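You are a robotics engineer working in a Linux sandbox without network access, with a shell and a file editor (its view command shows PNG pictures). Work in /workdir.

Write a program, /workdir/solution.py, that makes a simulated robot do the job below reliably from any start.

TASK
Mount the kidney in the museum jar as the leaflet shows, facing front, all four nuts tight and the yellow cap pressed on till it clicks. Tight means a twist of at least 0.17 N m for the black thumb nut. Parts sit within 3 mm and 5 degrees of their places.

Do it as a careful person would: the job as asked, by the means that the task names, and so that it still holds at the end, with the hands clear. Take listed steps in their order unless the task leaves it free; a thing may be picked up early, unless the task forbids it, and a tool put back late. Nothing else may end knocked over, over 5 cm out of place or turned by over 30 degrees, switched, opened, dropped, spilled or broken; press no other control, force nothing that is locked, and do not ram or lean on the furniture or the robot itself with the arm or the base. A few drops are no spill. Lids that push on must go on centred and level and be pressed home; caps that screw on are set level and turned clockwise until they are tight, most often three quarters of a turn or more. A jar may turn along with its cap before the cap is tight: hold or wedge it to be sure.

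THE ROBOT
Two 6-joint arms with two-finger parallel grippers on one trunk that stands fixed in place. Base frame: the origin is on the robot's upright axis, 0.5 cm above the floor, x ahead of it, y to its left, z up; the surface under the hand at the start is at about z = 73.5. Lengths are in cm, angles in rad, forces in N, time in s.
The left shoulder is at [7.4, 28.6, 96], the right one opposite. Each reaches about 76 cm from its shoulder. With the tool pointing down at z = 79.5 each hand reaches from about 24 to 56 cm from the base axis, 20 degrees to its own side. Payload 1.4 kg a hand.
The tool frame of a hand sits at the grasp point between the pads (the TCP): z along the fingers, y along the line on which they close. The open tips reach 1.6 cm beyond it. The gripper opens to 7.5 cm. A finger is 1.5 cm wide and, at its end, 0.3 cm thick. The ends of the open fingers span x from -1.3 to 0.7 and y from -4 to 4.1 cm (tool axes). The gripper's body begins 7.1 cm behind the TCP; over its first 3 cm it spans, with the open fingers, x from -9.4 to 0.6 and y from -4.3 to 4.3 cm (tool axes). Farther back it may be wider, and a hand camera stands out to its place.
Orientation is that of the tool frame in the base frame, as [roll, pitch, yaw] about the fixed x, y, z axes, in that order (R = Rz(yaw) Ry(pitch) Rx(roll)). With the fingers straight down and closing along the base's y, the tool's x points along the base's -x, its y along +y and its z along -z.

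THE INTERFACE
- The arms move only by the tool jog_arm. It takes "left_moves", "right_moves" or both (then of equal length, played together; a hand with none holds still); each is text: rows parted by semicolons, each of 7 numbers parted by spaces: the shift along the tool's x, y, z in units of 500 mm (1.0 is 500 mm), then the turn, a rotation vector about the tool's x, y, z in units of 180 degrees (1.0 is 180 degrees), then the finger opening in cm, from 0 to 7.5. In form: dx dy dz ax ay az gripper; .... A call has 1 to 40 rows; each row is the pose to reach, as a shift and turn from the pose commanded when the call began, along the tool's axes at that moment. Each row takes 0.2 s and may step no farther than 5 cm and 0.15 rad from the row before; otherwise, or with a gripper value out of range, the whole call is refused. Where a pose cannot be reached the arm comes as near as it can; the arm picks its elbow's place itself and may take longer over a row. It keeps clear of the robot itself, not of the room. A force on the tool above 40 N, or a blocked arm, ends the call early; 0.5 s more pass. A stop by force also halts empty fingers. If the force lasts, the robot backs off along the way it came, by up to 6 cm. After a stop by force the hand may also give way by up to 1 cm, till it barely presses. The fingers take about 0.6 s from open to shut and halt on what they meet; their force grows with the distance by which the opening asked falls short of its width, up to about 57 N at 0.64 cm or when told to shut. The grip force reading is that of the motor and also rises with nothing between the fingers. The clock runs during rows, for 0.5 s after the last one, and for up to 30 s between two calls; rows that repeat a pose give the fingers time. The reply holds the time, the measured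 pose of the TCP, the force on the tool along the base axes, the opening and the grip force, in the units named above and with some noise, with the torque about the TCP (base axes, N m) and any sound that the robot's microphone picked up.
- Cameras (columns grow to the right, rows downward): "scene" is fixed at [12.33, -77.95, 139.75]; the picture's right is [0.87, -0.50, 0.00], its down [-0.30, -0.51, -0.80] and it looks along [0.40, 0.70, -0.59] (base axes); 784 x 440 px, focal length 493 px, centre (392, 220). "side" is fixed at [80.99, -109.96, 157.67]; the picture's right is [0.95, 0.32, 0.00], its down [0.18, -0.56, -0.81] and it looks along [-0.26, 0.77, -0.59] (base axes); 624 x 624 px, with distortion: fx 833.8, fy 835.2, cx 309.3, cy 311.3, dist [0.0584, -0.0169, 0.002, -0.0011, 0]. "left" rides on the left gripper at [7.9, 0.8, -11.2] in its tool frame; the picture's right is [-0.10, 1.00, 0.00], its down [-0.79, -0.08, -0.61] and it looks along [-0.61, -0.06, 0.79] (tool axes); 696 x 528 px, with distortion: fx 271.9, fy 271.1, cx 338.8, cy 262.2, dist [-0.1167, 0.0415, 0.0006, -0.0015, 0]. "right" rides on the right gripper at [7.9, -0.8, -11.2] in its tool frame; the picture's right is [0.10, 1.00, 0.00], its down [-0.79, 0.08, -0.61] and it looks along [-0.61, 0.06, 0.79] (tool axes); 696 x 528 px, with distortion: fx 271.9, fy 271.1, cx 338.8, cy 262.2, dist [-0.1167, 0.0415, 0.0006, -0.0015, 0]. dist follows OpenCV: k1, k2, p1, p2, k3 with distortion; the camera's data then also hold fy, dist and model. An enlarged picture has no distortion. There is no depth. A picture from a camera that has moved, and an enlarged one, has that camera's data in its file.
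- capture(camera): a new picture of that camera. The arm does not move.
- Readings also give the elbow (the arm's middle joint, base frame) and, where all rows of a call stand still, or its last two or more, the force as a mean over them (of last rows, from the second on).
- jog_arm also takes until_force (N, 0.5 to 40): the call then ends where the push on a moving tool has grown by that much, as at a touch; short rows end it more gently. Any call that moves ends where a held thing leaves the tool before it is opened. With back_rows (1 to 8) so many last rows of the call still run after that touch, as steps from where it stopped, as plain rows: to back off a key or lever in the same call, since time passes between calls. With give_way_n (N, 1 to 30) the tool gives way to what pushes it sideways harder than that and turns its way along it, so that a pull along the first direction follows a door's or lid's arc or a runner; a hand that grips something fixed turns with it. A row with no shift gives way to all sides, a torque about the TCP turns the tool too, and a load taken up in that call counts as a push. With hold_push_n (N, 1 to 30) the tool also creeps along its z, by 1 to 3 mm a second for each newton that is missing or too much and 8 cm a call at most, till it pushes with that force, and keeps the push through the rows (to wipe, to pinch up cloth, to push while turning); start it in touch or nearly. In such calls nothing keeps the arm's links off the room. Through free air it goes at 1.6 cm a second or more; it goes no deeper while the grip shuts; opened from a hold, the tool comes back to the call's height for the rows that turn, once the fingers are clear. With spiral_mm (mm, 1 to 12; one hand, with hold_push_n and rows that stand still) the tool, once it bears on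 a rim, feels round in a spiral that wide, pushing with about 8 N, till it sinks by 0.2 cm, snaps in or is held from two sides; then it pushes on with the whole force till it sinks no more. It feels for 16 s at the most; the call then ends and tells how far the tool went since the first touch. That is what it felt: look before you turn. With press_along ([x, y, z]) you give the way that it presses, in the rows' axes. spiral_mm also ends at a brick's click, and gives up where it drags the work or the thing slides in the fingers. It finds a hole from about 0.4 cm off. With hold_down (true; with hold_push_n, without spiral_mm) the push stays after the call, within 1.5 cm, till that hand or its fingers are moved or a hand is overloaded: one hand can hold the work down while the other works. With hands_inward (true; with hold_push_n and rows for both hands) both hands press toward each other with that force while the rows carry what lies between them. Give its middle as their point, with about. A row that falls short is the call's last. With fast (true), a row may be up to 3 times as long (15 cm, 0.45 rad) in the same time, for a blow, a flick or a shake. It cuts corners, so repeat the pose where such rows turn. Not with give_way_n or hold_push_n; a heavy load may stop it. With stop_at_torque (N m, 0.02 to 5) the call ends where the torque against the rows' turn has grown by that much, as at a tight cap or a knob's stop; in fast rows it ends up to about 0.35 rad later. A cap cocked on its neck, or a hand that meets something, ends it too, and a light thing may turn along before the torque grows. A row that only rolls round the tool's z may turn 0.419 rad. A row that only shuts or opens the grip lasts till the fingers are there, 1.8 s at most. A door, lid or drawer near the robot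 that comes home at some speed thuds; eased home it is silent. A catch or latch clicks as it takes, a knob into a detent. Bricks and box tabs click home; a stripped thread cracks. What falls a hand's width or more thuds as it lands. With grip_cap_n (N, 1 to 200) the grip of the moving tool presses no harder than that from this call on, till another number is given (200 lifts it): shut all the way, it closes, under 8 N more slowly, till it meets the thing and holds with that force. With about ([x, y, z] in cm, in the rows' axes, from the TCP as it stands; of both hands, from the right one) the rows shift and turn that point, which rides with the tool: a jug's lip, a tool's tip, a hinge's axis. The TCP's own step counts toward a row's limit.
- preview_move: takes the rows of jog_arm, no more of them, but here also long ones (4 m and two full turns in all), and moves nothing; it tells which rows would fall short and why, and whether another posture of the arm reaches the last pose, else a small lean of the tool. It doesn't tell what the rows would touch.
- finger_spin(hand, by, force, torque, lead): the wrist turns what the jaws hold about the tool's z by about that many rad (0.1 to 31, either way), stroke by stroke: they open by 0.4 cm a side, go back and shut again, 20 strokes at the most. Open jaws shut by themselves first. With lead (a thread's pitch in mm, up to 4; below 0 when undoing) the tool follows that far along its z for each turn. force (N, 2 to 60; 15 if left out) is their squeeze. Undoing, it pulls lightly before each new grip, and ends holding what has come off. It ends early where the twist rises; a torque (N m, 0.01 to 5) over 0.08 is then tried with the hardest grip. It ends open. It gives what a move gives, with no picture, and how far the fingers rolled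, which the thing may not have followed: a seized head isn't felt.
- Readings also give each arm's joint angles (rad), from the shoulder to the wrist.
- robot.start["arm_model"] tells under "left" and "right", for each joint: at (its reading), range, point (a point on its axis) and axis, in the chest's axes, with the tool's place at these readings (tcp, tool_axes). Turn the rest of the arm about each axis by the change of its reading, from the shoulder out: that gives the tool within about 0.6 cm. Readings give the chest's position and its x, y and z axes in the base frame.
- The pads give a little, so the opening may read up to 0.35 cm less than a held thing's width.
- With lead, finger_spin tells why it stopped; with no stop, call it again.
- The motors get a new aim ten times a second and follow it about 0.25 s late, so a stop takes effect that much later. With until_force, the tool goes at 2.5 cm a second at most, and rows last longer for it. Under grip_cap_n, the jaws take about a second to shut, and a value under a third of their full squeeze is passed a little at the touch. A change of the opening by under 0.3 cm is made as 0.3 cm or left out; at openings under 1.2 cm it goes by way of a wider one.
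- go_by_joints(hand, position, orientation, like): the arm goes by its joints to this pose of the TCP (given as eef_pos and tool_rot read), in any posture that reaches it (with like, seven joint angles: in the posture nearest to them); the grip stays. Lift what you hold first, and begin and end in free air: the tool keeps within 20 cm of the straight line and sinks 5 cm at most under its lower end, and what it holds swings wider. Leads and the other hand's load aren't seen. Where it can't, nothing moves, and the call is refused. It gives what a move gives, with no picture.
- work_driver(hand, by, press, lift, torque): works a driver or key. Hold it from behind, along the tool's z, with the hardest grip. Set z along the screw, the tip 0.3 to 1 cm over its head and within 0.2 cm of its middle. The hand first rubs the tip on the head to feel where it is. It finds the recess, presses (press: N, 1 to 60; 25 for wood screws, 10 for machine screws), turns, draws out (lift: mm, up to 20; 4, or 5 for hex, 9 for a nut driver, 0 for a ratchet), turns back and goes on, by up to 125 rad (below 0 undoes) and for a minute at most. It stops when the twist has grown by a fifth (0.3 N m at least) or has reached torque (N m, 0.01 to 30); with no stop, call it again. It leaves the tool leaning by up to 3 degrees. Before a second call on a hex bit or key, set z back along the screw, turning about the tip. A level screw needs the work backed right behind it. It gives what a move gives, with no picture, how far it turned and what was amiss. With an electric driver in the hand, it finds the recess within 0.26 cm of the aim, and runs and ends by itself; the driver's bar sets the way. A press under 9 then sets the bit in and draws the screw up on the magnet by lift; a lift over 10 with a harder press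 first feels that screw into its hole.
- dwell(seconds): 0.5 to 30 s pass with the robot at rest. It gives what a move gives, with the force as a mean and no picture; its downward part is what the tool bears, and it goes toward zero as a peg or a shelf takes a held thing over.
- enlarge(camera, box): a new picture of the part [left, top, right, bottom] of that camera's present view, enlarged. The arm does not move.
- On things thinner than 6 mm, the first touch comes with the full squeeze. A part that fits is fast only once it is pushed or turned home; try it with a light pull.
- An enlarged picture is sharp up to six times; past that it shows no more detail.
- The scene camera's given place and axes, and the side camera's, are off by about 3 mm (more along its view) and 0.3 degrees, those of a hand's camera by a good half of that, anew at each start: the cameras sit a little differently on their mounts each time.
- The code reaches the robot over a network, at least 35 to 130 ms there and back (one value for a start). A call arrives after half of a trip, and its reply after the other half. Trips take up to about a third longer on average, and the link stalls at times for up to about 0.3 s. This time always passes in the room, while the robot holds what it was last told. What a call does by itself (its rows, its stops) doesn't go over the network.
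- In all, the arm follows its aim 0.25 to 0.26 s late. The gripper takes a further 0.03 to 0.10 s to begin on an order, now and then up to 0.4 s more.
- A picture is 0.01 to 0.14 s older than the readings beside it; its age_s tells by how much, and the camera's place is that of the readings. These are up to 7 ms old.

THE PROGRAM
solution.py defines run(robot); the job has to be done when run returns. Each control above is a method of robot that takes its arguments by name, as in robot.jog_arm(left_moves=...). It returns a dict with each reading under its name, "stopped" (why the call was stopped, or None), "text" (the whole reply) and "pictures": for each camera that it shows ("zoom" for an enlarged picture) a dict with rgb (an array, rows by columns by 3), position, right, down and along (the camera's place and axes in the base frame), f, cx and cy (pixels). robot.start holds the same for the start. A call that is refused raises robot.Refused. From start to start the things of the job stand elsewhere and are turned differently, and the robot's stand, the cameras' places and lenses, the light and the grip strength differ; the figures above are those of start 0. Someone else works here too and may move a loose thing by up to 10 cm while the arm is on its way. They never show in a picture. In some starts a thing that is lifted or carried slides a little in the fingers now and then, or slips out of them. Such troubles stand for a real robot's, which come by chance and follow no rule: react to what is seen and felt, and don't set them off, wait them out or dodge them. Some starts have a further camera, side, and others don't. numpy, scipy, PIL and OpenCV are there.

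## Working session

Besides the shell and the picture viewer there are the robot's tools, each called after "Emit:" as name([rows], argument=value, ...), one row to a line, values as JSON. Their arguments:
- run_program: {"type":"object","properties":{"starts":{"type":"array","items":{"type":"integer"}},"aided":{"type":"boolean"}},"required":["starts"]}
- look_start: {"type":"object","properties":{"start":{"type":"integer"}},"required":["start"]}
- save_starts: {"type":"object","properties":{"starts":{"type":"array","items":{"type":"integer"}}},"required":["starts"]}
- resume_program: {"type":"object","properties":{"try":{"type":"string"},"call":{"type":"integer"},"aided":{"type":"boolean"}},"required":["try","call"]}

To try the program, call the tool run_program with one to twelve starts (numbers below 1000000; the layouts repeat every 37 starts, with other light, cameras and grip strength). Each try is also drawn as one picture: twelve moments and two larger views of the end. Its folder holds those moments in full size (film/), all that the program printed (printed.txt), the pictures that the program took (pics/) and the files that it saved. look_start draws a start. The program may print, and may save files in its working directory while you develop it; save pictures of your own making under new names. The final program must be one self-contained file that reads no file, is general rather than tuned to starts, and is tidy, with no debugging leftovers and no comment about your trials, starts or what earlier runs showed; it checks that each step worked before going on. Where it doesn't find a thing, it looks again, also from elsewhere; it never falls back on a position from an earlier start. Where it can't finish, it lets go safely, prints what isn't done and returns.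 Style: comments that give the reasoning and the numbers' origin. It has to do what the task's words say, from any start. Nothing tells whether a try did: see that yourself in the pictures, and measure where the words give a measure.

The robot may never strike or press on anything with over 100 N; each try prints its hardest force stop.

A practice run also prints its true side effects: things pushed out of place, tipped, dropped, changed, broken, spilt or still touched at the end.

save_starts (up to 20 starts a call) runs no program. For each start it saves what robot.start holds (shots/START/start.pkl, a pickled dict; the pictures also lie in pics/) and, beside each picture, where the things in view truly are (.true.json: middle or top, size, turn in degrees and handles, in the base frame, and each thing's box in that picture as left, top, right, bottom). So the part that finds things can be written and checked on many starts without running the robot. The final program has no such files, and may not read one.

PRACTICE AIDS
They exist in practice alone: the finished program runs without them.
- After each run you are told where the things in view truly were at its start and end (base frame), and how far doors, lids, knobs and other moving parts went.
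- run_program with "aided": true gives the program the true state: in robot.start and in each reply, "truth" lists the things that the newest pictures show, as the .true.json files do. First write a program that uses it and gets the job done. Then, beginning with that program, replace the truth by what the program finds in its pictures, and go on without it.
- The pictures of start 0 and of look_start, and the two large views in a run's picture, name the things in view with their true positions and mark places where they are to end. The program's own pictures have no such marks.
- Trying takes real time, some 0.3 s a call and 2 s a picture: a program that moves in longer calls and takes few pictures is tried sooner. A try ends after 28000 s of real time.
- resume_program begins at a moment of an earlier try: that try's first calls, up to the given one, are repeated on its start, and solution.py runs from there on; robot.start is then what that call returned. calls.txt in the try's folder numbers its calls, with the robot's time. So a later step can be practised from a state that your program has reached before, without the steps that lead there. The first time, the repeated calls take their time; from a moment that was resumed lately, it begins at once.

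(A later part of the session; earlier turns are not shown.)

Emit:
run_program(starts=[141,142,143,144,145,146,147,148,149,150,151,152])

```text
start 141: the program ran to its end; ended at 1791 s after 1176 calls; force stops 0; side effects: none; picture: runs/065_start141/film.png
truly, at the start (base frame, cm): blue backing plate middle [65.8, 11.9, 80.9], turned -104.0 degrees; kidney mount middle [59.0, 13.6, 80.9], turned -104.0 degrees; red fibre gasket middle [42.6, 16.4, 76.1], turned -108.0 degrees; clear jar lid middle [57.3, -30.6, 75.9], turned -33.0 degrees; black thumb nut middle [37.1, -18.3, 75.2], turned 17.0 degrees; black thumb nut middle [31.7, -27.8, 75.2], turned -35.0 degrees; black thumb nut middle [42.0, -21.2, 75.2], turned -7.0 degrees; black thumb nut middle [37.1, -31.4, 75.2], turned 107.0 degrees; yellow filler cap middle [29.7, -33.5, 75.3], turned 103.0 degrees; museum jar middle [51.9, -6.8, 82.9], turned -97.0 degrees; gasket rest middle [42.6, 16.4, 75.2], turned -108.0 degrees
truly, at the end (base frame, cm): blue backing plate middle [53.3, -6.7, 82.3], turned -89.0 degrees; kidney mount middle [50.7, -6.8, 82.3], turned -89.0 degrees; red fibre gasket middle [51.3, -6.7, 88.7], turned -89.0 degrees; clear jar lid middle [51.3, -6.8, 90.3], turned -89.0 degrees; black thumb nut middle [55.2, 0.1, 90.4], turned -18.0 degrees; black thumb nut middle [55.3, -13.5, 90.4], turned -129.0 degrees; black thumb nut middle [47.4, 0.0, 90.4], turned -117.0 degrees; black thumb nut middle [47.5, -13.6, 90.4], turned 107.0 degrees; yellow filler cap middle [51.3, -6.8, 91.2], turned 38.0 degrees; molar tooth middle [50.3, -66.3, 77.8], turned -97.0 degrees; gasket rest middle [42.6, 16.4, 75.2], turned -108.0 degrees
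Mishap: the left arm stopped in row 6 (left hand): the held thing left the tool; the commanded pose is now the measured one
Mishap: the right arm stopped in row 2 (right hand): the held thing left the tool; the commanded pose is now the measured one
The kidney is mounted and the jar is closed.

start 142: the program ran to its end; ended at 1978 s after 1253 calls; force stops 0; side effects: none; picture: runs/065_start142/film.png
truly, at the start (base frame, cm): blue backing plate middle [67.3, 15.9, 79.9], turned -91.0 degrees; kidney mount middle [60.3, 16.0, 79.9], turned -91.0 degrees; red fibre gasket middle [48.1, 22.0, 75.1], turned -114.0 degrees; clear jar lid middle [56.1, -36.0, 74.9], turned -16.0 degrees; black thumb nut middle [43.8, -15.2, 74.2], turned -34.0 degrees; black thumb nut middle [50.6, -21.8, 74.2], turned -52.0 degrees; black thumb nut middle [56.2, -23.5, 74.2], turned 17.0 degrees; black thumb nut middle [39.1, -19.7, 74.2], turned -43.0 degrees; yellow filler cap middle [44.5, -47.0, 74.3], turned -95.0 degrees; gasket rest middle [48.1, 22.0, 74.2], turned -114.0 degrees; museum jar middle [55.7, -8.2, 81.9], turned -102.0 degrees; molar tooth middle [48.6, -67.3, 76.8], turned -102.0 degrees; incisor tooth middle [47.3, -73.0, 77.1], turned -102.0 degrees; canine tooth middle [55.0, -68.7, 77.4], turned -102.0 degrees; premolar tooth middle [46.1, -78.6, 77.0], turned -102.0 degrees
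truly, at the end (base frame, cm): blue backing plate middle [56.6, -8.0, 81.3], turned -84.0 degrees; kidney mount middle [54.0, -8.4, 81.3], turned -84.0 degrees; red fibre gasket middle [54.5, -8.3, 87.7], turned -84.0 degrees; clear jar lid middle [54.5, -8.4, 89.3], turned 96.0 degrees; black thumb nut middle [51.5, -15.5, 89.4], turned -74.0 degrees; black thumb nut middle [49.9, -2.0, 89.4], turned -138.0 degrees; black thumb nut middle [59.2, -14.6, 89.4], turned -118.0 degrees; black thumb nut middle [57.7, -1.1, 89.4], turned -67.0 degrees; yellow filler cap middle [54.5, -8.4, 90.3], turned -85.0 degrees; gasket rest middle [48.1, 22.0, 74.2], turned -114.0 degrees; molar tooth middle [48.6, -67.3, 76.8], turned -102.0 degrees
Mishap: I don't see the jar where it should be
The kidney is mounted and the jar is closed.

start 143: the program ran to its end; ended at 1713 s after 1099 calls; force stops 0; side effects: none; picture: runs/065_start143/film.png
truly, at the start (base frame, cm): blue backing plate middle [59.5, 24.6, 80.7], turned -124.0 degrees; kidney mount middle [53.6, 28.6, 80.7], turned -124.0 degrees; red fibre gasket middle [36.1, 23.7, 75.9], turned -71.0 degrees; clear jar lid middle [60.3, -27.8, 75.7], turned -72.0 degrees; black thumb nut middle [40.3, -8.4, 75.0], turned -9.0 degrees; black thumb nut middle [34.8, -21.9, 75.0], turned 36.0 degrees; black thumb nut middle [35.0, -12.2, 75.0], turned -152.0 degrees; black thumb nut middle [42.2, -16.3, 75.0], turned -25.0 degrees; yellow filler cap middle [47.6, -24.1, 75.1], turned 167.0 degrees; gasket rest middle [36.1, 23.7, 75.0], turned -71.0 degrees; museum jar middle [50.7, 2.9, 82.7], turned -85.0 degrees; plate holder middle [56.5, 26.6, 76.0], turned -124.0 degrees; molar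 tooth middle [61.2, -55.7, 77.6], turned -85.0 degrees; incisor tooth middle [61.7, -61.5, 77.9], turned -85.0 degrees
truly, at the end (base frame, cm): blue backing plate middle [52.6, 3.0, 82.1], turned -86.0 degrees; kidney mount middle [50.1, 2.8, 82.1], turned -86.0 degrees; red fibre gasket middle [50.6, 2.9, 88.5], turned -86.0 degrees; clear jar lid middle [50.7, 2.9, 90.1], turned -86.0 degrees; black thumb nut middle [46.3, 9.4, 90.2], turned -47.0 degrees; black thumb nut middle [55.1, -3.6, 90.2], turned -49.0 degrees; black thumb nut middle [54.1, 10.0, 90.2], turned -115.0 degrees; black thumb nut middle [47.3, -4.2, 90.2], turned -29.0 degrees; yellow filler cap middle [50.7, 2.9, 91.0], turned -170.0 degrees; gasket rest middle [36.1, 23.7, 75.0], turned -71.0 degrees; plate holder middle [56.5, 27.2, 76.0], turned -125.0 degrees; molar tooth middle [61.2, -55.7, 77.6], turned -85.0 degrees
The kidney is mounted and the jar is closed.

start 144: the program ran to its end; ended at 877 s after 709 calls; force stops 0; side effects: none; picture: runs/065_start144/film.png
truly, at the start (base frame, cm): blue backing plate middle [61.5, 0.9, 81.2], turned -116.0 degrees; kidney mount middle [55.1, 4.0, 81.2], turned -116.0 degrees; red fibre gasket middle [40.4, 13.0, 76.4], turned -103.0 degrees; clear jar lid middle [49.8, -50.0, 76.2], turned 48.0 degrees; black thumb nut middle [31.3, -30.0, 75.5], turned 47.0 degrees; black thumb nut middle [29.7, -35.7, 75.5], turned -35.0 degrees; black thumb nut middle [39.4, -31.7, 75.5], turned -7.0 degrees; black thumb nut middle [52.2, -33.5, 75.5], turned -2.0 degrees; yellow filler cap middle [37.7, -46.9, 75.6], turned 109.0 degrees; gasket rest middle [40.4, 13.0, 75.5], turned -103.0 degrees; museum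 jar middle [49.8, -16.8, 83.2], turned -100.0 degrees
truly, at the end (base frame, cm): blue backing plate middle [51.1, -16.9, 82.6], turned -89.0 degrees; kidney mount middle [48.5, -16.8, 82.6], turned -88.0 degrees; red fibre gasket middle [49.0, -16.9, 89.0], turned -89.0 degrees; clear jar lid middle [47.1, -59.1, 76.2], turned 39.0 degrees; black thumb nut middle [31.3, -30.0, 75.5], turned 47.0 degrees; black thumb nut middle [29.7, -35.7, 75.5], turned -35.0 degrees; black thumb nut middle [39.4, -31.7, 75.5], turned -7.0 degrees; black thumb nut middle [52.2, -33.5, 75.5], turned -2.0 degrees; yellow filler cap middle [37.7, -46.9, 75.6], turned 109.0 degrees; museum jar middle [49.1, -16.8, 83.2], turned -89.0 degrees; gasket rest middle [40.4, 13.0, 75.5], turned -103.0 degrees
Mishap: I don't see the lid where it should be
Mishap: I can't find the lid
Mishap: I can't find the lid
Mishap: I can't find the lid
Mishap: I can't find the lid
Not done: the lid on the gasket; nut 1 on and tight; nut 2 on and tight; nut 3 on and tight; nut 4 on and tight; the cap pressed on; clearing the hands

start 145: the program ran to its end; ended at 1815 s after 1184 calls; force stops 0; side effects: none; picture: runs/065_start145/film.png
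truly, at the start (base frame, cm): blue backing plate middle [63.0, 29.5, 79.6], turned -122.0 degrees; kidney mount middle [57.0, 33.3, 79.6], turned -122.0 degrees; red fibre gasket middle [40.7, 30.8, 74.8], turned -109.0 degrees; clear jar lid middle [59.4, -26.8, 74.7], turned 88.0 degrees; black thumb nut middle [35.1, -2.8, 73.9], turned -8.0 degrees; black thumb nut middle [48.6, -16.4, 73.9], turned -4.0 degrees; black thumb nut middle [49.1, -9.8, 73.9], turned 5.0 degrees; black thumb nut middle [40.7, -10.8, 73.9], turned -33.0 degrees; yellow filler cap middle [30.1, -29.0, 74.0], turned 42.0 degrees; museum jar middle [52.4, 6.2, 81.6], turned -94.0 degrees; gasket rest middle [40.7, 30.8, 73.9], turned -109.0 degrees; molar tooth middle [54.0, -53.3, 76.5], turned -94.0 degrees; incisor tooth middle [53.6, -59.1, 76.8], turned -94.0 degrees; canine tooth middle [60.6, -53.8, 77.1], turned -94.0 degrees; tooth holder middle [56.7, -62.3, 75.0], turned -94.0 degrees; molar tooth middle [60.2, -59.6, 76.5], turned -94.0 degrees
truly, at the end (base frame, cm): blue backing plate middle [53.5, 6.5, 81.0], turned -102.0 degrees; kidney mount middle [51.0, 7.1, 81.0], turned -102.0 degrees; red fibre gasket middle [51.6, 7.1, 87.4], turned -102.0 degrees; clear jar lid middle [51.7, 6.9, 89.0], turned 78.0 degrees; black thumb nut middle [49.3, 14.5, 89.1], turned 20.0 degrees; black thumb nut middle [46.4, 1.2, 89.1], turned -53.0 degrees; black thumb nut middle [54.0, -0.5, 89.1], turned -93.0 degrees; black thumb nut middle [56.9, 12.8, 89.1], turned -104.0 degrees; yellow filler cap middle [51.7, 6.9, 90.0], turned 34.0 degrees; gasket rest middle [40.7, 30.8, 73.9], turned -109.0 degrees; molar tooth middle [54.0, -53.3, 76.5], turned -94.0 degrees; incisor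 tooth middle [53.6, -59.1, 76.8], turned -94.0 degrees; canine tooth middle [60.6, -53.8, 77.1], turned -94.0 degrees; premolar tooth middle [53.3, -64.9, 76.7], turned -94.0 degrees; plate holder middle [60.1, 31.8, 74.9], turned -124.0 degrees; molar tooth middle [60.2, -59.6, 76.5], turned -94.0 degrees
Mishap: there is no clear way for the left arm
The kidney is mounted and the jar is closed.

start 146: the program ran to its end; ended at 2097 s after 1266 calls; force stops 0; side effects: none; picture: runs/065_start146/film.png
truly, at the start (base frame, cm): blue backing plate middle [70.1, 36.6, 80.4], turned -64.0 degrees; kidney mount middle [63.7, 33.6, 80.3], turned -64.0 degrees; red fibre gasket middle [47.1, 37.7, 75.6], turned -66.0 degrees; clear jar lid middle [64.0, -17.4, 75.4], turned 84.0 degrees; black thumb nut middle [37.7, -3.4, 74.7], turned 20.0 degrees; black thumb nut middle [43.2, -2.1, 74.7], turned -28.0 degrees; black thumb nut middle [42.8, 6.5, 74.7], turned 13.0 degrees; black thumb nut middle [46.7, -13.6, 74.7], turned -25.0 degrees; yellow filler cap middle [44.9, -27.2, 74.8], turned -36.0 degrees; gasket rest middle [47.1, 37.7, 74.7], turned -66.0 degrees; molar tooth middle [66.1, -48.6, 77.3], turned -87.0 degrees
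truly, at the end (base frame, cm): blue backing plate middle [58.6, 9.7, 81.8], turned -92.0 degrees; kidney mount middle [55.9, 9.8, 81.8], turned -92.0 degrees; red fibre gasket middle [56.6, 9.8, 88.2], turned -92.0 degrees; clear jar lid middle [56.4, 9.8, 89.8], turned 88.0 degrees; black thumb nut middle [52.9, 16.8, 89.9], turned -48.0 degrees; black thumb nut middle [52.4, 3.2, 89.9], turned -100.0 degrees; black thumb nut middle [60.2, 2.9, 89.9], turned -67.0 degrees; black thumb nut middle [60.7, 16.5, 89.9], turned -2.0 degrees; yellow filler cap middle [56.4, 9.8, 90.7], turned -19.0 degrees; gasket rest middle [47.1, 37.7, 74.7], turned -66.0 degrees; molar tooth middle [66.1, -48.6, 77.3], turned -87.0 degrees
The kidney is mounted and the jar is closed.

start 147: the program ran to its end; ended at 274 s after 278 calls; force stops 0; side effects: none; picture: runs/065_start147/film.png
truly, at the start (base frame, cm): blue backing plate middle [70.4, 21.0, 81.2], turned -112.0 degrees; kidney mount middle [63.8, 23.6, 81.1], turned -112.0 degrees; red fibre gasket middle [43.6, 31.1, 76.4], turned -127.0 degrees; clear jar lid middle [54.6, -20.6, 76.2], turned 76.0 degrees; black thumb nut middle [40.4, 0.3, 75.5], turned 7.0 degrees; black thumb nut middle [43.5, -25.7, 75.5], turned -130.0 degrees; black thumb nut middle [38.2, -7.0, 75.5], turned -42.0 degrees; black thumb nut middle [44.0, -15.1, 75.5], turned -101.0 degrees; yellow filler cap middle [37.4, -33.6, 75.6], turned 112.0 degrees; museum jar middle [53.6, 3.4, 83.1], turned -95.0 degrees; gasket rest middle [43.6, 31.1, 75.5], turned -127.0 degrees
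truly, at the end (base frame, cm): blue backing plate middle [55.5, 3.2, 82.6], turned -95.0 degrees; kidney mount middle [53.8, 18.0, 75.8], turned -56.0 degrees; red fibre gasket middle [43.6, 31.1, 76.4], turned -127.0 degrees; clear jar lid middle [54.6, -20.6, 76.2], turned 76.0 degrees; black thumb nut middle [40.4, 0.3, 75.5], turned 7.0 degrees; black thumb nut middle [43.5, -25.7, 75.5], turned -130.0 degrees; black thumb nut middle [38.2, -7.0, 75.5], turned -42.0 degrees; black thumb nut middle [44.0, -15.1, 75.5], turned -101.0 degrees; yellow filler cap middle [37.4, -33.6, 75.6], turned 112.0 degrees; gasket rest middle [43.6, 31.1, 75.5], turned -127.0 degrees; molar tooth middle [54.1, -56.2, 78.1], turned -95.0 degrees; incisor tooth middle [53.6, -61.9, 78.4], turned -95.0 degrees; canine tooth middle [60.7, -56.7, 78.6], turned -95.0 degrees; premolar tooth middle [53.1, -67.7, 78.2], turned -95.0 degrees
Mishap: the left arm stopped in row 4 (left hand): the held thing left the tool; the commanded pose is now the measured one
Mishap: the kidney mount has fallen, and can't be taken up lying flat
Mishap: the kidney mount has fallen, and can't be taken up lying flat
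Mishap: the kidney mount has fallen, and can't be taken up lying flat
Mishap: the kidney mount has fallen, and can't be taken up lying flat
Not done: the kidney mount in the front groove; putting the holder back; the gasket on the jar; the lid on the gasket; nut 1 on and tight; nut 2 on and tight; nut 3 on and tight; nut 4 on and tight; the cap pressed on; clearing the hands

start 148: the program ran to its end; ended at 1791 s after 1156 calls; force stops 0; side effects: none; picture: runs/065_start148/film.png
truly, at the start (base frame, cm): blue backing plate middle [73.2, 9.0, 79.7], turned -118.0 degrees; kidney mount middle [67.0, 12.3, 79.7], turned -118.0 degrees; red fibre gasket middle [43.6, 21.0, 74.9], turned -111.0 degrees; clear jar lid middle [54.9, -39.5, 74.7], turned 77.0 degrees; black thumb nut middle [39.3, -16.7, 74.0], turned 158.0 degrees; black thumb nut middle [35.1, -21.5, 74.0], turned 26.0 degrees; black thumb nut middle [45.5, -19.0, 74.0], turned -27.0 degrees; black thumb nut middle [44.5, -24.4, 74.0], turned 146.0 degrees; yellow filler cap middle [35.7, -38.6, 74.1], turned -18.0 degrees; museum jar middle [50.3, -6.7, 81.6], turned -96.0 degrees; gasket rest middle [43.6, 21.0, 74.0], turned -111.0 degrees
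truly, at the end (base frame, cm): blue backing plate middle [52.2, -7.0, 81.1], turned -96.0 degrees; kidney mount middle [49.7, -6.7, 81.1], turned -96.0 degrees; red fibre gasket middle [50.4, -6.7, 87.5], turned -96.0 degrees; clear jar lid middle [50.3, -6.8, 89.1], turned 84.0 degrees; black thumb nut middle [53.5, -13.9, 89.2], turned 161.0 degrees; black thumb nut middle [45.7, -13.1, 89.2], turned -27.0 degrees; black thumb nut middle [47.1, 0.5, 89.2], turned -70.0 degrees; black thumb nut middle [54.9, -0.4, 89.2], turned 64.0 degrees; yellow filler cap middle [50.3, -6.8, 90.0], turned -42.0 degrees; gasket rest middle [43.6, 21.0, 74.0], turned -111.0 degrees; molar tooth middle [49.9, -66.3, 76.6], turned -96.0 degrees
The kidney is mounted and the jar is closed.

start 149: the program ran to its end; ended at 1720 s after 1106 calls; force stops 0; side effects: none; picture: runs/065_start149/film.png
truly, at the start (base frame, cm): blue backing plate middle [60.4, 19.0, 80.9], turned -66.0 degrees; kidney mount middle [53.9, 16.1, 80.9], turned -66.0 degrees; red fibre gasket middle [38.1, 20.3, 76.1], turned -87.0 degrees; clear jar lid middle [65.1, -30.7, 75.9], turned 169.0 degrees; black thumb nut middle [34.9, -16.2, 75.2], turned 149.0 degrees; black thumb nut middle [40.0, -24.8, 75.2], turned -8.0 degrees; black thumb nut middle [47.5, -26.7, 75.2], turned -2.0 degrees; black thumb nut middle [43.7, -30.6, 75.2], turned -1.0 degrees; yellow filler cap middle [51.1, -34.7, 75.3], turned 16.0 degrees; gasket rest middle [38.1, 20.3, 75.2], turned -87.0 degrees
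truly, at the end (base frame, cm): blue backing plate middle [55.6, -7.0, 82.3], turned -79.0 degrees; kidney mount middle [53.0, -7.5, 82.3], turned -79.0 degrees; red fibre gasket middle [53.6, -7.4, 88.7], turned -79.0 degrees; clear jar lid middle [53.7, -7.5, 90.3], turned -79.0 degrees; black thumb nut middle [56.2, 0.0, 90.4], turned 170.0 degrees; black thumb nut middle [51.0, -14.8, 90.4], turned -37.0 degrees; black thumb nut middle [58.7, -13.3, 90.4], turned -54.0 degrees; black thumb nut middle [48.5, -1.4, 90.4], turned -22.0 degrees; yellow filler cap middle [53.7, -7.5, 91.2], turned 33.0 degrees; gasket rest middle [38.1, 20.3, 75.2], turned -87.0 degrees
Mishap: I don't see the nut where it should be
The kidney is mounted and the jar is closed.

start 150: the program ran to its end; ended at 1761 s after 1071 calls; force stops 0; side effects: none; picture: runs/065_start150/film.png
truly, at the start (base frame, cm): blue backing plate middle [64.3, 24.2, 79.9], turned -83.0 degrees; kidney mount middle [57.3, 23.4, 79.8], turned -83.0 degrees; red fibre gasket middle [40.3, 19.0, 75.1], turned -92.0 degrees; clear jar lid middle [62.9, -30.3, 74.9], turned -54.0 degrees; black thumb nut middle [42.1, -4.7, 74.2], turned 30.0 degrees; black thumb nut middle [35.4, -24.3, 74.2], turned -110.0 degrees; black thumb nut middle [50.9, -17.0, 74.2], turned -13.0 degrees; black thumb nut middle [43.4, -12.8, 74.2], turned -28.0 degrees; yellow filler cap middle [42.7, -28.0, 74.3], turned -36.0 degrees; museum jar middle [54.3, -0.4, 81.8], turned -90.0 degrees; gasket rest middle [40.3, 19.0, 74.2], turned -92.0 degrees
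truly, at the end (base frame, cm): blue backing plate middle [56.2, -0.5, 81.3], turned -90.0 degrees; kidney mount middle [53.7, -0.4, 81.3], turned -90.0 degrees; red fibre gasket middle [54.3, -0.5, 87.7], turned -90.0 degrees; clear jar lid middle [54.4, -0.5, 89.3], turned -90.0 degrees; black thumb nut middle [50.4, 6.4, 89.4], turned -104.0 degrees; black thumb nut middle [58.2, 6.4, 89.4], turned -124.0 degrees; black thumb nut middle [50.4, -7.2, 89.4], turned -36.0 degrees; black thumb nut middle [58.2, -7.2, 89.4], turned -107.0 degrees; yellow filler cap middle [54.4, -0.5, 90.2], turned -18.0 degrees; gasket rest middle [40.3, 19.0, 74.2], turned -92.0 degrees
The kidney is mounted and the jar is closed.

start 151: the program ran to its end; ended at 1608 s after 1079 calls; force stops 0; side effects: none; picture: runs/065_start151/film.png
truly, at the start (base frame, cm): blue backing plate middle [68.9, 21.7, 81.3], turned -94.0 degrees; kidney mount middle [61.8, 22.2, 81.3], turned -94.0 degrees; red fibre gasket middle [35.8, 31.5, 76.5], turned -119.0 degrees; clear jar lid middle [59.5, -14.2, 76.3], turned -155.0 degrees; black thumb nut middle [39.4, -12.5, 75.6], turned 24.0 degrees; black thumb nut middle [35.1, -22.7, 75.6], turned 9.0 degrees; black thumb nut middle [35.5, -2.5, 75.6], turned -37.0 degrees; black thumb nut middle [31.9, -8.2, 75.6], turned -21.0 degrees; yellow filler cap middle [37.3, -33.1, 75.7], turned -45.0 degrees; museum jar middle [49.9, 5.3, 83.3], turned -82.0 degrees; gasket rest middle [35.8, 31.5, 75.6], turned -119.0 degrees
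truly, at the end (base frame, cm): blue backing plate middle [51.7, 5.5, 82.7], turned -83.0 degrees; kidney mount middle [49.2, 5.1, 82.7], turned -83.0 degrees; red fibre gasket middle [49.7, 5.3, 89.1], turned 97.0 degrees; clear jar lid middle [49.8, 5.3, 90.7], turned -83.0 degrees; black thumb nut middle [52.9, 12.5, 90.8], turned 38.0 degrees; black thumb nut middle [54.5, -1.0, 90.8], turned -54.0 degrees; black thumb nut middle [46.7, -1.9, 90.8], turned -135.0 degrees; black thumb nut middle [45.1, 11.6, 90.8], turned 29.0 degrees; yellow filler cap middle [49.8, 5.3, 91.6], turned -45.0 degrees; gasket rest middle [35.8, 31.5, 75.6], turned -119.0 degrees; molar tooth middle [63.5, -52.7, 78.2], turned -82.0 degrees
The kidney is mounted and the jar is closed.

start 152: the program ran to its end; ended at 1720 s after 1185 calls; force stops 0; side effects: none; picture: runs/065_start152/film.png
truly, at the start (base frame, cm): blue backing plate middle [64.5, 33.5, 80.2], turned -89.0 degrees; kidney mount middle [57.4, 33.4, 80.2], turned -89.0 degrees; red fibre gasket middle [39.6, 35.5, 75.4], turned -43.0 degrees; clear jar lid middle [60.5, -10.9, 75.2], turned -92.0 degrees; black thumb nut middle [39.5, -3.1, 74.5], turned 3.0 degrees; black thumb nut middle [35.7, -12.3, 74.5], turned 26.0 degrees; black thumb nut middle [48.3, -7.5, 74.5], turned 14.0 degrees; black thumb nut middle [41.2, -9.3, 74.5], turned 32.0 degrees; yellow filler cap middle [40.1, -17.1, 74.6], turned 80.0 degrees; gasket rest middle [39.6, 35.5, 74.5], turned -43.0 degrees; museum jar middle [51.3, 9.1, 82.2], turned -75.0 degrees; plate holder middle [60.9, 33.5, 75.5], turned -89.0 degrees
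truly, at the end (base frame, cm): blue backing plate middle [53.1, 9.5, 81.6], turned -75.0 degrees; kidney mount middle [50.6, 9.0, 81.6], turned -75.0 degrees; red fibre gasket middle [51.3, 9.0, 88.0], turned -75.0 degrees; clear jar lid middle [51.3, 9.0, 89.6], turned -75.0 degrees; black thumb nut middle [53.3, 16.6, 89.7], turned 28.0 degrees; black thumb nut middle [56.7, 3.5, 89.7], turned 33.0 degrees; black thumb nut middle [45.7, 14.6, 89.7], turned -41.0 degrees; black thumb nut middle [49.2, 1.5, 89.7], turned 40.0 degrees; yellow filler cap middle [51.3, 9.0, 90.5], turned 90.0 degrees; gasket rest middle [39.6, 35.5, 74.5], turned -43.0 degrees; plate holder middle [60.8, 33.8, 75.5], turned -88.0 degrees
Mishap: I don't see the nut where it should be
The kidney is mounted and the jar is closed.
```

View /workdir/runs/065_start144/film.png

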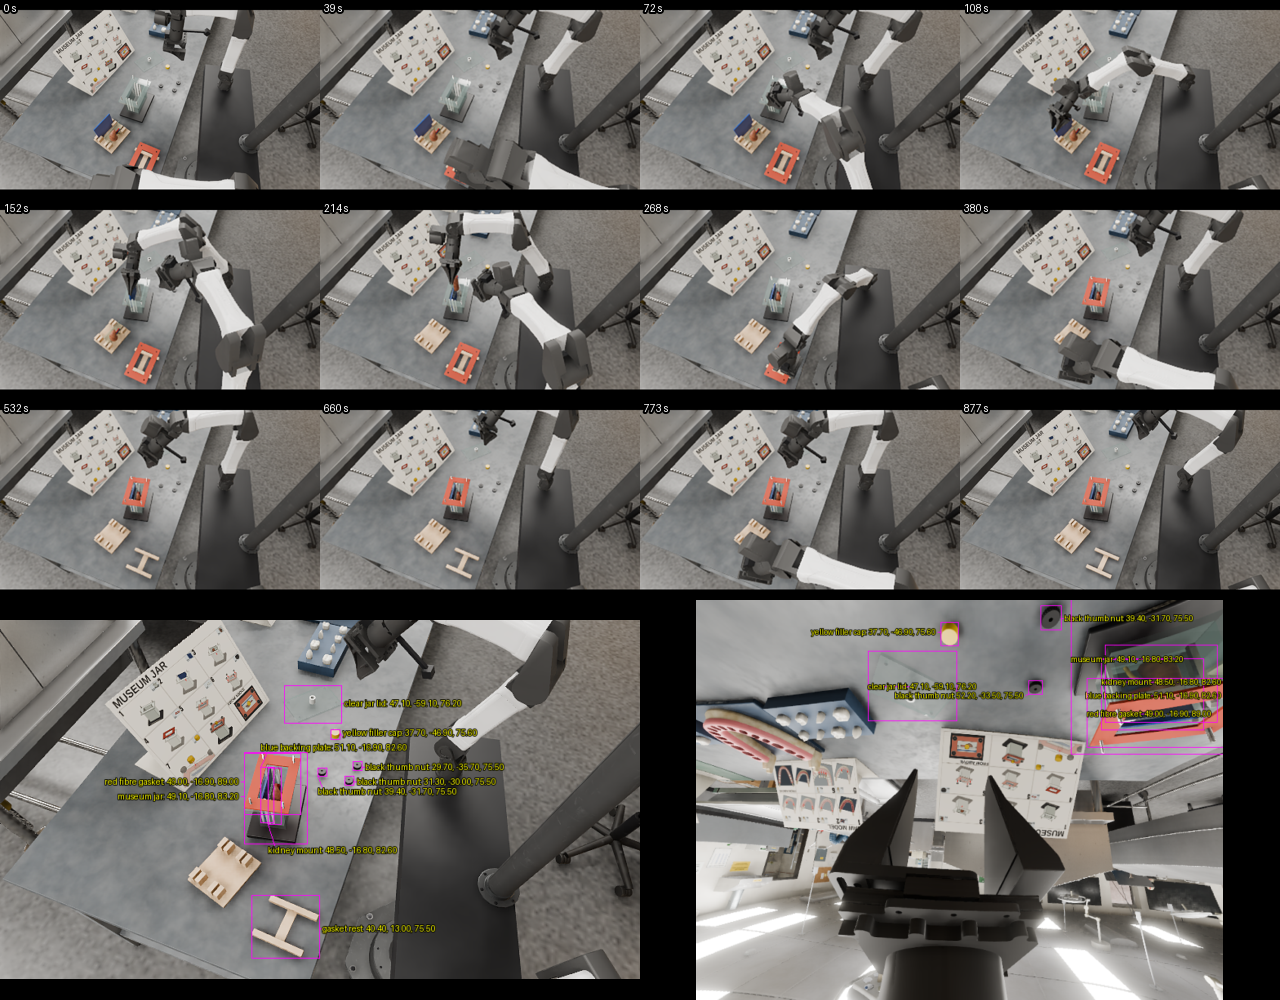

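View /workdir/runs/065_start147/film.png

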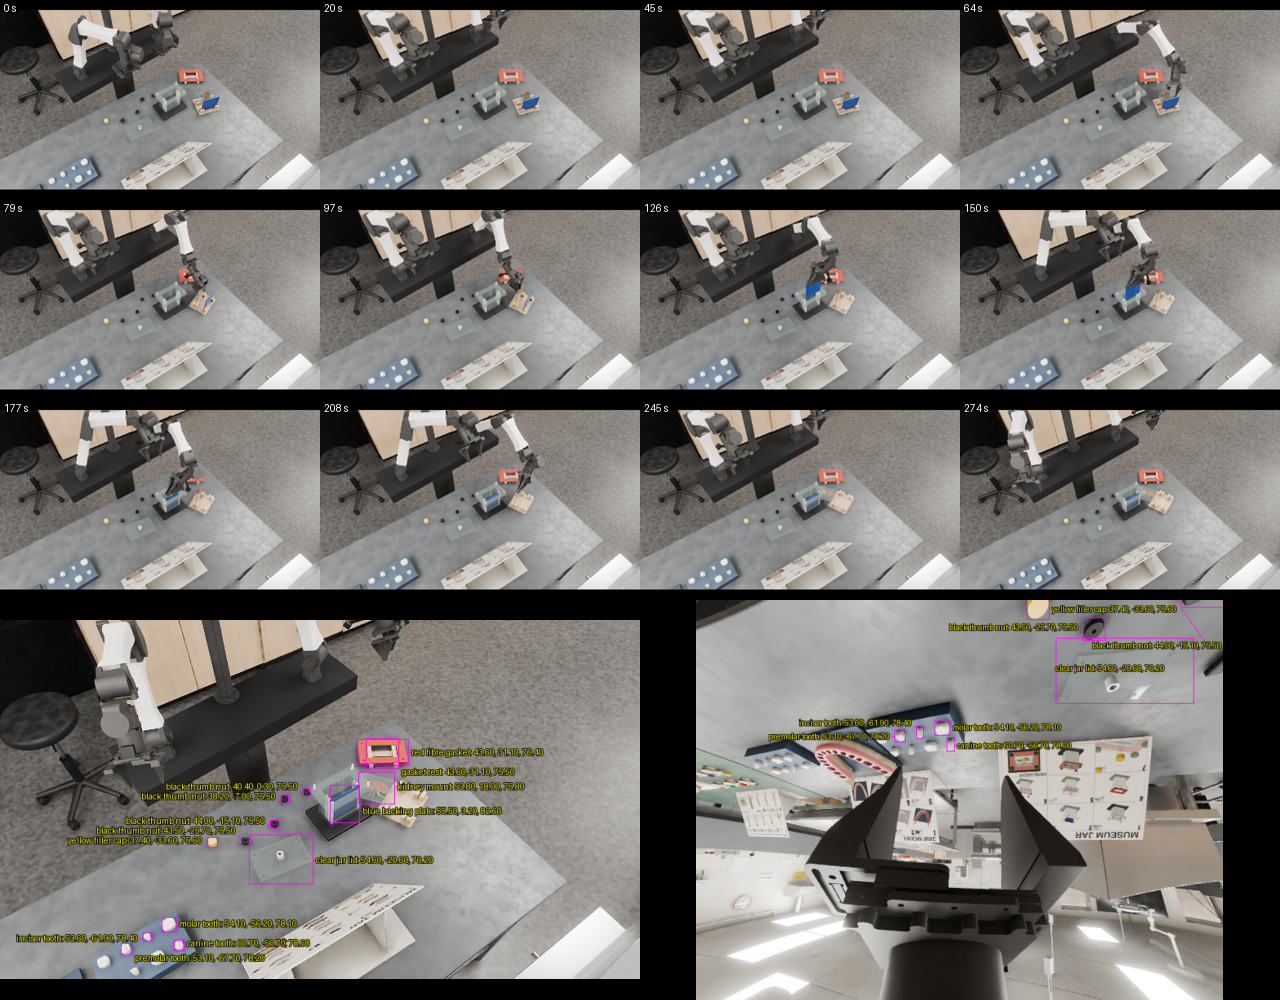

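```bash
cd /workdir && cat p/5_bench.py
```

```text
# ---------------------------------------------------------------------------
# The bench: both arms, the things, and the ways between them.
# ---------------------------------------------------------------------------

def box_distance(points, boxes):
    """From each point to the nearest of some boxes; below zero inside one."""
    beyond = np.abs(points[..., None, :] - boxes.mean(2)) - (boxes[:, :, 1] - boxes[:, :, 0]) / 2
    return (norm(beyond.clip(0, None)) + beyond.max(-1).clip(None, 0)).min(-1)


def found(fits, alone=0.7):
    """Whether the fits of a thing in several views, best first, show that it is where it is believed to be."""
    return len(fits) > 0 and (fits[0] > alone or np.mean(fits[:2]) > 0.55)


def lying(thing, place, T):
    """The pose on the table of a round part that is turned like T, with its middle over a place."""
    return shift(*place - apply(T, [(0, 0, MIDDLE)])[0, :2], -apply(T, thing.shape.edges[:, :3])[:, 2].min()) @ T


class Bench:
    AMPLE = 6.0        # clearances aren't worked out beyond this
    # Between them, these poses of the hands show all of the table that they reach:
    # x, y to the hand's own side, z, and the degrees by which it turns inward and leans.
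    LOOKOUTS = (31, 25, 110, 10, 27), (44, 24, 101, -5, 35), (40, 38, 103, 30, 35), (28, 25, 98, 25, 18)

    def __init__(self, robot):
        self.robot = robot
        self.belief = belief = Belief()
        self.table = Frame(belief, shift(z=73.8), None, [0, 0, 0.9, 0, 0, 0])
        self.scene = Camera(robot, belief, "scene", None, np.eye(4), [0.3, 0.3, 0.5, 0.005, 0.005, 0.005])
        self.arms = self.left, self.right = [Arm(robot, belief, side, self.on_reply) for side in ("left", "right")]
        self.jar = Thing(belief, "jar", jar_shape())
        self.holder = Thing(belief, "holder", holder_shape())
        self.plate = Thing(belief, "blue plate", plate_shape())
        self.mount = Thing(belief, "kidney mount", mount_shape())
        self.gasket = Thing(belief, "gasket", gasket_shape())
        self.rest = Thing(belief, "gasket rest", rest_shape())
        self.lid = Thing(belief, "lid", lid_shape())
        self.cap = Thing(belief, "cap", cap_shape())
        self.nuts = [Thing(belief, "nut", nut_shape()) for _ in STUDS]
        self.things = [f for f in belief.frames if isinstance(f, Thing)]
        # The two sheets stand loosely in the holder's slots.
        self.plate.put(self.holder, shift(0, 3.6, 0.78), [0.2, 0.07, 0, 0.02, 0, 0.008])
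        self.mount.put(self.holder, shift(0, -2.37, 0.78) @ turn("x", 0.025), [0.2, 0.07, 0, 0.025, 0, 0.008])
        self.fits = {}         # for each camera and thing, how well its outline last fitted
        self.heard = ""
        self.upset = set()     # the parts that may no longer lie as they did at the start

    def on_reply(self, reply):
        for arm in self.arms:
            arm.take(reply)
        self.heard += reply["text"]

    def other(self, arm):
        return self.right if arm is self.left else self.left

    def eyes(self, arm):
        return [arm.camera, self.other(arm).camera, self.scene]

    def family(self, thing):
        """A thing and what rides on it."""
        return [t for t in self.things if t.known and thing in t.chain()]

    def group(self, thing):
        """The family of the thing that bears this one, or else its own."""
        return self.family(thing.parent if thing.parent in self.things else thing)

    # -- Room to move -------------------------------------------------------

    def room(self, arm, q, opening=None, ignoring=(), load=True):
        """For each posture, the clearance from the table, the things and the robot itself."""
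        middles, radii = arm.balls(q, opening, load)
        clear = np.full(middles.shape[:-1], self.AMPLE) + radii
        near = middles[..., 0] < BODY[:, 0].max() + clear
        clear[near] = np.minimum(clear[near], box_distance(middles[near], BODY))
        # Ignoring the table excuses only the fingers and their load, which are points.
        clear = np.minimum(clear, middles[..., 2] - self.table.pose[2, 3] + 9 * (radii == 0) * (self.table in ignoring))
        for thing in self.things:
            if thing.known and thing not in ignoring and thing is not arm.held:
                local, boxes = apply(inv(thing.pose), middles), thing.shape.boxes
                bounds = np.array([np.c_[boxes.min((0, 2)), boxes.max((0, 2))]])
                near = box_distance(local, bounds) < clear
                clear[near] = np.minimum(clear[near], box_distance(local[near], boxes))
        frames = links(q)
        folded = box_distance(apply(inv(frames[1]) @ frames[6], CAMERA_BALLS[:, :3]), UPPER_ARM) - CAMERA_BALLS[:, 3]
        clear = np.minimum((clear - radii).min(-1), folded.min(-1))
        other = self.other(arm)
        return clear if other in ignoring else np.minimum(clear, self.apart(arm, q, other.q))

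    def apart(self, arm, q, others):
        """The clearance between the arms, less the 3 cm that the robot wants between its own parts."""
        sets = []
        for a, postures in (arm, q), (self.other(arm), np.atleast_2d(others)):
            middles, radii = a.balls(postures, 7.5, load=False)
            keep = (radii > 0) | (np.arange(len(radii)) % 11 == 0)
            sets.append((middles[..., keep, :], radii[keep]))
        (mine, radii), (theirs, their_radii) = sets
        distance = cdist(mine.reshape(-1, 3), theirs.reshape(-1, 3)) - np.tile(their_radii, len(theirs))
        return (distance.min(1).reshape(mine.shape[:-1]) - radii).min(-1) - 3

    def route(self, arm, goal):
        """A short way to a posture that keeps 2 cm clear: straight, else by raised or drawn-in
        postures, else by paths that branch out at random from both ends."""
        def detours(q, scatter):
            T = arm.pose_at(q)
            inward, back = unit((arm.shoulder.pose - T)[:2, 3]), -unit(T[:2, 2])
            poses = [nudge(shift(*aside, up) @ T, scatter * self.belief.random.normal(size=6) * np.repeat([1, 0.08], 3))
                     for aside in ((0, 0), 3 * back, 7 * inward, 16 * inward) for up in (0, 5, 11, 18, 26)]
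            postures, ease = arm.solve(np.array(poses[1:]))
            return [p for p in postures[ease > 0.3] if self.room(arm, p) > 2] + [self.parking(arm)]

        def length(a, b):
            return np.abs(a - b) @ [40, 40, 30, 15, 12, 5]      # about the lever of each joint

        def free(a, b):
            key = a.tobytes() + b.tobytes()
            if key not in tried:
                along = np.linspace(0, 1, int(length(a, b) / 2.5) + 3)
                clear = self.room(arm, a + along[:, None] * (b - a))
                # Near an end that is itself close to something, it is enough not to come closer.
                needed = np.minimum(clear[0] + along * length(a, b) / 16, clear[-1] + (1 - along) * length(a, b) / 16)
                tried[key] = (clear > np.minimum(needed - 0.3, 2)).all()
            return tried[key]

        def open_path(path):
            return all(map(free, path, path[1:]))

        tried, starts, ends = {}, [[arm.q]], [[goal]]
        for scatter in [0] + [3] * 7:
            for paths in starts, ends:
                paths[:] = filter(open_path, paths)
                path = paths[self.belief.random.integers(len(paths))]
                paths += [path + [q] for q in detours(path[-1], scatter)]
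            ways = sorted(((a + b[::-1], a, b) for a in starts for b in ends),
                          key=lambda w: sum(map(length, w[0], w[0][1:])))
            budget = len(tried) + 200
            for way, a, b in ways:
                if len(tried) < budget and open_path(a) and open_path(b) and free(a[-1], b[-1]):
                    return way[1:]
        return None

    def travel(self, arm, T, later=()):
        """Through free air to T. The other arm makes way for that and for the poses that come later."""
        postures, ease = arm.solve(np.array([T, *later]))
        if ease[0] < 0.02:
            raise Trouble(f"the {arm.side} arm can't reach there")
        other, straight = self.other(arm), np.linspace(arm.q, postures[0], 12)[1:]
        way = self.apart(arm, np.vstack([straight, postures]), other.q).min() > 2 and self.route(arm, postures[0])
        if not way:
            self.park(other)
            way = self.route(arm, postures[0])
        if not way:
            raise Trouble(f"there is no clear way for the {arm.side} arm")
        arm.follow(way, 2.5 if arm.held else 4.0)
        if arm.adrift:
            arm.tie()

    def parking(self, arm):
        T = shift(31, 42 * arm.outward, 105) @ leaning(25 * DEG * arm.outward, 35 * DEG)
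        return inverse(inv(SHOULDERS[arm.side]) @ T)[0]

    def park(self, arm):
        """Out of the way. Rows are relative, so this also ties the command to a known pose again."""
        q = self.parking(arm)
        if np.abs(q - arm.told).max() > 1e-6:
            way = self.route(arm, q)
            if not way:
                raise Trouble(f"there is no clear way for the {arm.side} arm")
            arm.trim = np.zeros(6)
            arm.follow(way)
            arm.tie()

    # -- Looking ------------------------------------------------------------

    def watch(self, arm, points, across=None, later=(), slope=35 * DEG):
        """Bring an arm's camera to see these points from near by, down at about that slope, and if it
        can be, square to the direction `across`. It keeps clear of the other arm's later poses."""
        middle, size = points.mean(0), norm(np.ptp(points, axis=0))
        nearest = max(21, 1.4 * size)
        heading, dip, distance, skew = grid(np.arange(-130, 131, 10) * DEG, np.arange(12, 76, 9) * DEG,
                                            nearest + np.array([0, 4, 9, 15, 23]), np.array([-28, 0, 28]) * DEG).T
        sight = np.c_[np.cos(heading) * np.cos(dip), np.sin(heading) * np.cos(dip), -np.sin(dip)]
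        eyes = middle - sight * distance[:, None]
        # The part of the picture that the hand leaves free lies round 10 degrees over the tool's z.
        T = shift(*eyes.T) @ turn("z", heading + skew) @ turn("y", 100 * DEG + dip) @ shift(*-arm.camera.value[:3, 3])
        q, ease = arm.solve(T)
        merit = -distance / 20 - 1.5 * abs(dip - slope) - 0.5 * abs(skew) - 0.2 * np.abs(q - arm.q).max(1)
        if across is not None:
            merit -= 2.5 * (unit(sight[:, :2]) @ unit(across[:2])) ** 2
        other = self.other(arm)
        taken = np.vstack([other.q, *(other.solve(T)[0] for T in later)])
        best, seen = None, 0
        arm.tool.placed = arm.shoulder.placed = False
        for i in sorted(np.flatnonzero(ease > 0.8), key=lambda i: -merit[i]):
            if seen > 60 or best and best[0] > merit[i]:
                break
            if self.apart(arm, q[i], taken) > 2.5 and self.room(arm, q[i]) > 3:
                seen += 1
                worth = merit[i] - 3 * self.belief.hidden(eyes[i], points + 0.3 * unit(eyes[i] - points)).mean()
                best = max(best, (worth, i)) if best else (worth, i)
        arm.tool.placed = arm.shoulder.placed = True
        way = best and self.route(arm, q[best[1]])
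        if way:
            arm.follow(way)
        return bool(way)

    def pictures(self, cameras, things, points=None):
        """Views of some things, or of these points of them, by each camera that sees them."""
        self.on_reply(self.robot.dwell(seconds=0.5))
        if points is None:
            points = np.vstack([apply(t.pose, t.shape.points) for t in things])
        return [c.look(points, 0.6 + 2 * max(self.belief.doubt(t, c) for t in things))
                for c in cameras if c.sees(points + unit(c.pose[:3, 3] - points)).mean() > 0.15]

    def look(self, cameras, things, points=None):
        """Picture some things and fit them. Returns each one's fits, best first."""
        things = [t for t in things if t.tracked]
        fits = self.belief.observe(self.pictures(cameras, things, points), things)
        self.fits.update(fits)
        return {thing: sorted((fit for (_, t), fit in fits.items() if t is thing), reverse=True) for thing in things}

    def astray(self, camera, things):
        """Whether a camera should have seen some of these things and saw none: then the belief has it wrong."""
        return max((self.fits[camera, thing] for thing in things if (camera, thing) in self.fits), default=1) < SEEN

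    def confirm(self, wanted, cameras, points=None):
        """Make sure that things are about where they were believed to be. What stands on the
        table may have been nudged: if in doubt, look again more widely and with all cameras.
        Half the outline of a nut will then do: no more of it shows before the jar's black foot."""
        things = list(dict.fromkeys(t for thing in wanted for t in self.group(thing)))
        for chosen, nudged, least in (cameras, 0.04, 0.62), (self.eyes(self.left), 0.5, 0.47):
            saved = self.belief.save()
            for thing in things:
                if thing.parent is self.table:
                    thing.may_slide(nudged)
            fits = self.look(chosen, things, points)
            missing = [thing for thing in wanted if not found(fits[thing], least if thing in self.nuts else 0.62)]
            if not missing and not all(self.astray(camera, things) for camera in cameras):
                return
            self.belief.restore(saved)
        raise Trouble(f"I don't see the {(missing or wanted)[0].name} where it should be")

    def lay(self, thing, place, yaw):
        """Suppose that a thing stands on the table about there. A flat part that has been upset
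        may lie aslant, partly on something low."""
        aslant = thing in self.upset and not thing.round
        height = REST_HEIGHT * (0.5 if aslant else thing is self.gasket)
        thing.put(self.table, shift(*place[:2], height) @ turn("z", yaw), on_table(5, 0 if thing.round else 0.12))
        if aslant:
            thing.loosen([0, 0, 0.6, 0.1, 0.08, 0])

    def tell_lie(self, thing, cameras):
        """A round part may have landed upside down or on its side: take the lie that explains the most edges."""
        views, saved, tries = self.pictures(cameras, [thing]), self.belief.save(), []
        for yaw, tilt in [(0, 0), (0, np.pi), *grid(np.arange(8) * np.pi / 4, [np.pi / 2])]:
            self.belief.restore(saved)
            thing.put(self.table, lying(thing, thing.value[:2, 3], turn("z", yaw) @ turn("y", tilt)), np.zeros(6))
            thing.may_slide(0.6)
            self.belief.observe(views, [thing])
            tries.append((self.belief.evidence, self.belief.save()))
        log('lies', np.array([t[0] for t in tries]))
        self.belief.restore(max(tries, key=lambda t: t[0])[1])

    def find(self, thing, views):
        """Follow up the likely places in wide views with enlarged ones, till the thing's outline fits."""
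        places = guesses(views, thing.name, self.table, self.jar.pose[:2, 3] if self.jar.known else (55, 8))
        cameras, tried = [view.camera for view in views], []
        low = [self.rest, self.cap, *self.nuts] * (not thing.round)      # a flat part may lie over these
        others = [t for t in self.things if t.known and t not in low]

        def taken(place):
            half_width = thing.shape.boxes[0][1, 1]
            return any(box_distance(apply(inv(t.pose), [place]), t.shape.boxes) < 0.8 * half_width for t in others)

        for camera, place, yaw, _ in places:
            if taken(place) or any(norm(place - p) < 2 and abs(yaw - y) < 0.3 for p, y in tried) or len(tried) == 5:
                continue
            tried.append((place, yaw))
            saved = self.belief.save()
            self.lay(thing, place, yaw)
            self.belief.sight(thing, camera, place, 0.8)
            # A hand's camera may at first point 10 degrees off, so what it shows best counts, even if far away.
            for view in views:
                reach = 4 * self.belief.doubt(thing, view.camera)
                near = [(score, tuple(p)) for c, p, _, score in places
                        if c is view.camera is not camera and norm((p - thing.pose[:3, 3])[:2]) < reach]
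                if near:
                    self.belief.sight(thing, view.camera, np.array(max(near)[1]), 0.8)
            fallen = thing.round and thing in self.upset
            if fallen:
                self.tell_lie(thing, cameras)
            fits = self.look(cameras, self.family(thing))[thing]
            by_chance = fallen and sum(fit > SEEN for fit in fits) < 2      # of many lies, one may fit one picture
            if found(fits) and not by_chance and not taken([*thing.pose[:2, 3], place[2]]):
                agreeing = [view for view in views if not self.astray(view.camera, [thing])]
                if len(agreeing) < len(views) and not thing.round:      # a camera that was misled mustn't learn from it
                    self.belief.restore(saved)
                    return self.find(thing, agreeing)
                if thing is self.gasket and abs(thing.value[2, 3] - REST_HEIGHT) < 0.15:
                    self.rest.put(self.table, shift(z=-REST_HEIGHT) @ thing.value, np.zeros(6))
                return True
            self.belief.restore(saved)
        return False

    def survey(self, things):
        """From above, with all cameras, check that things are where they were, and find those that
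        aren't; if need be, look again from other places."""
        free = [arm for arm in self.arms if not arm.held]
        cameras, unchecked = [arm.camera for arm in free] + [self.scene], [t for t in things if t.known]
        large = [thing for thing in things if not thing.round]
        for x, y, z, inward, lean in self.LOOKOUTS:
            self.fits.clear()
            for arm in free:
                T = shift(x, y * arm.outward, z) @ leaning(-inward * DEG * arm.outward, lean * DEG)
                if len(free) == 2 or self.apart(arm, arm.solve(T)[0], self.other(arm).q) > 3:
                    self.travel(arm, T)
            while unchecked:
                thing = unchecked.pop(0)
                thing.may_slide(0.4)
                thing.placed = found(self.look(cameras, self.family(thing))[thing])
            if not all(thing.known for thing in things):
                self.on_reply(self.robot.dwell(seconds=0.5))
                views = [c.look(grid((30, 50, 80), (-52, 0, 48), [self.table.pose[2, 3]])) for c in cameras]
                for thing in things:
                    if not thing.known:
                        self.find(thing, views)
            for arm in free:
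                seen = [t for (c, t), fit in self.fits.items()
                        if c is not arm.camera and fit > SEEN and t in large and t.known]
                if self.astray(arm.camera, seen):      # learn that arm's errors anew
                    for frame in arm.shoulder, arm.tool:
                        frame.put(*frame.at_first)
                    for thing in things:
                        thing.placed = False
            if all(thing.known for thing in things):
                return
        raise Trouble("I can't find the " + " or the ".join(t.name for t in things if not t.known))
```

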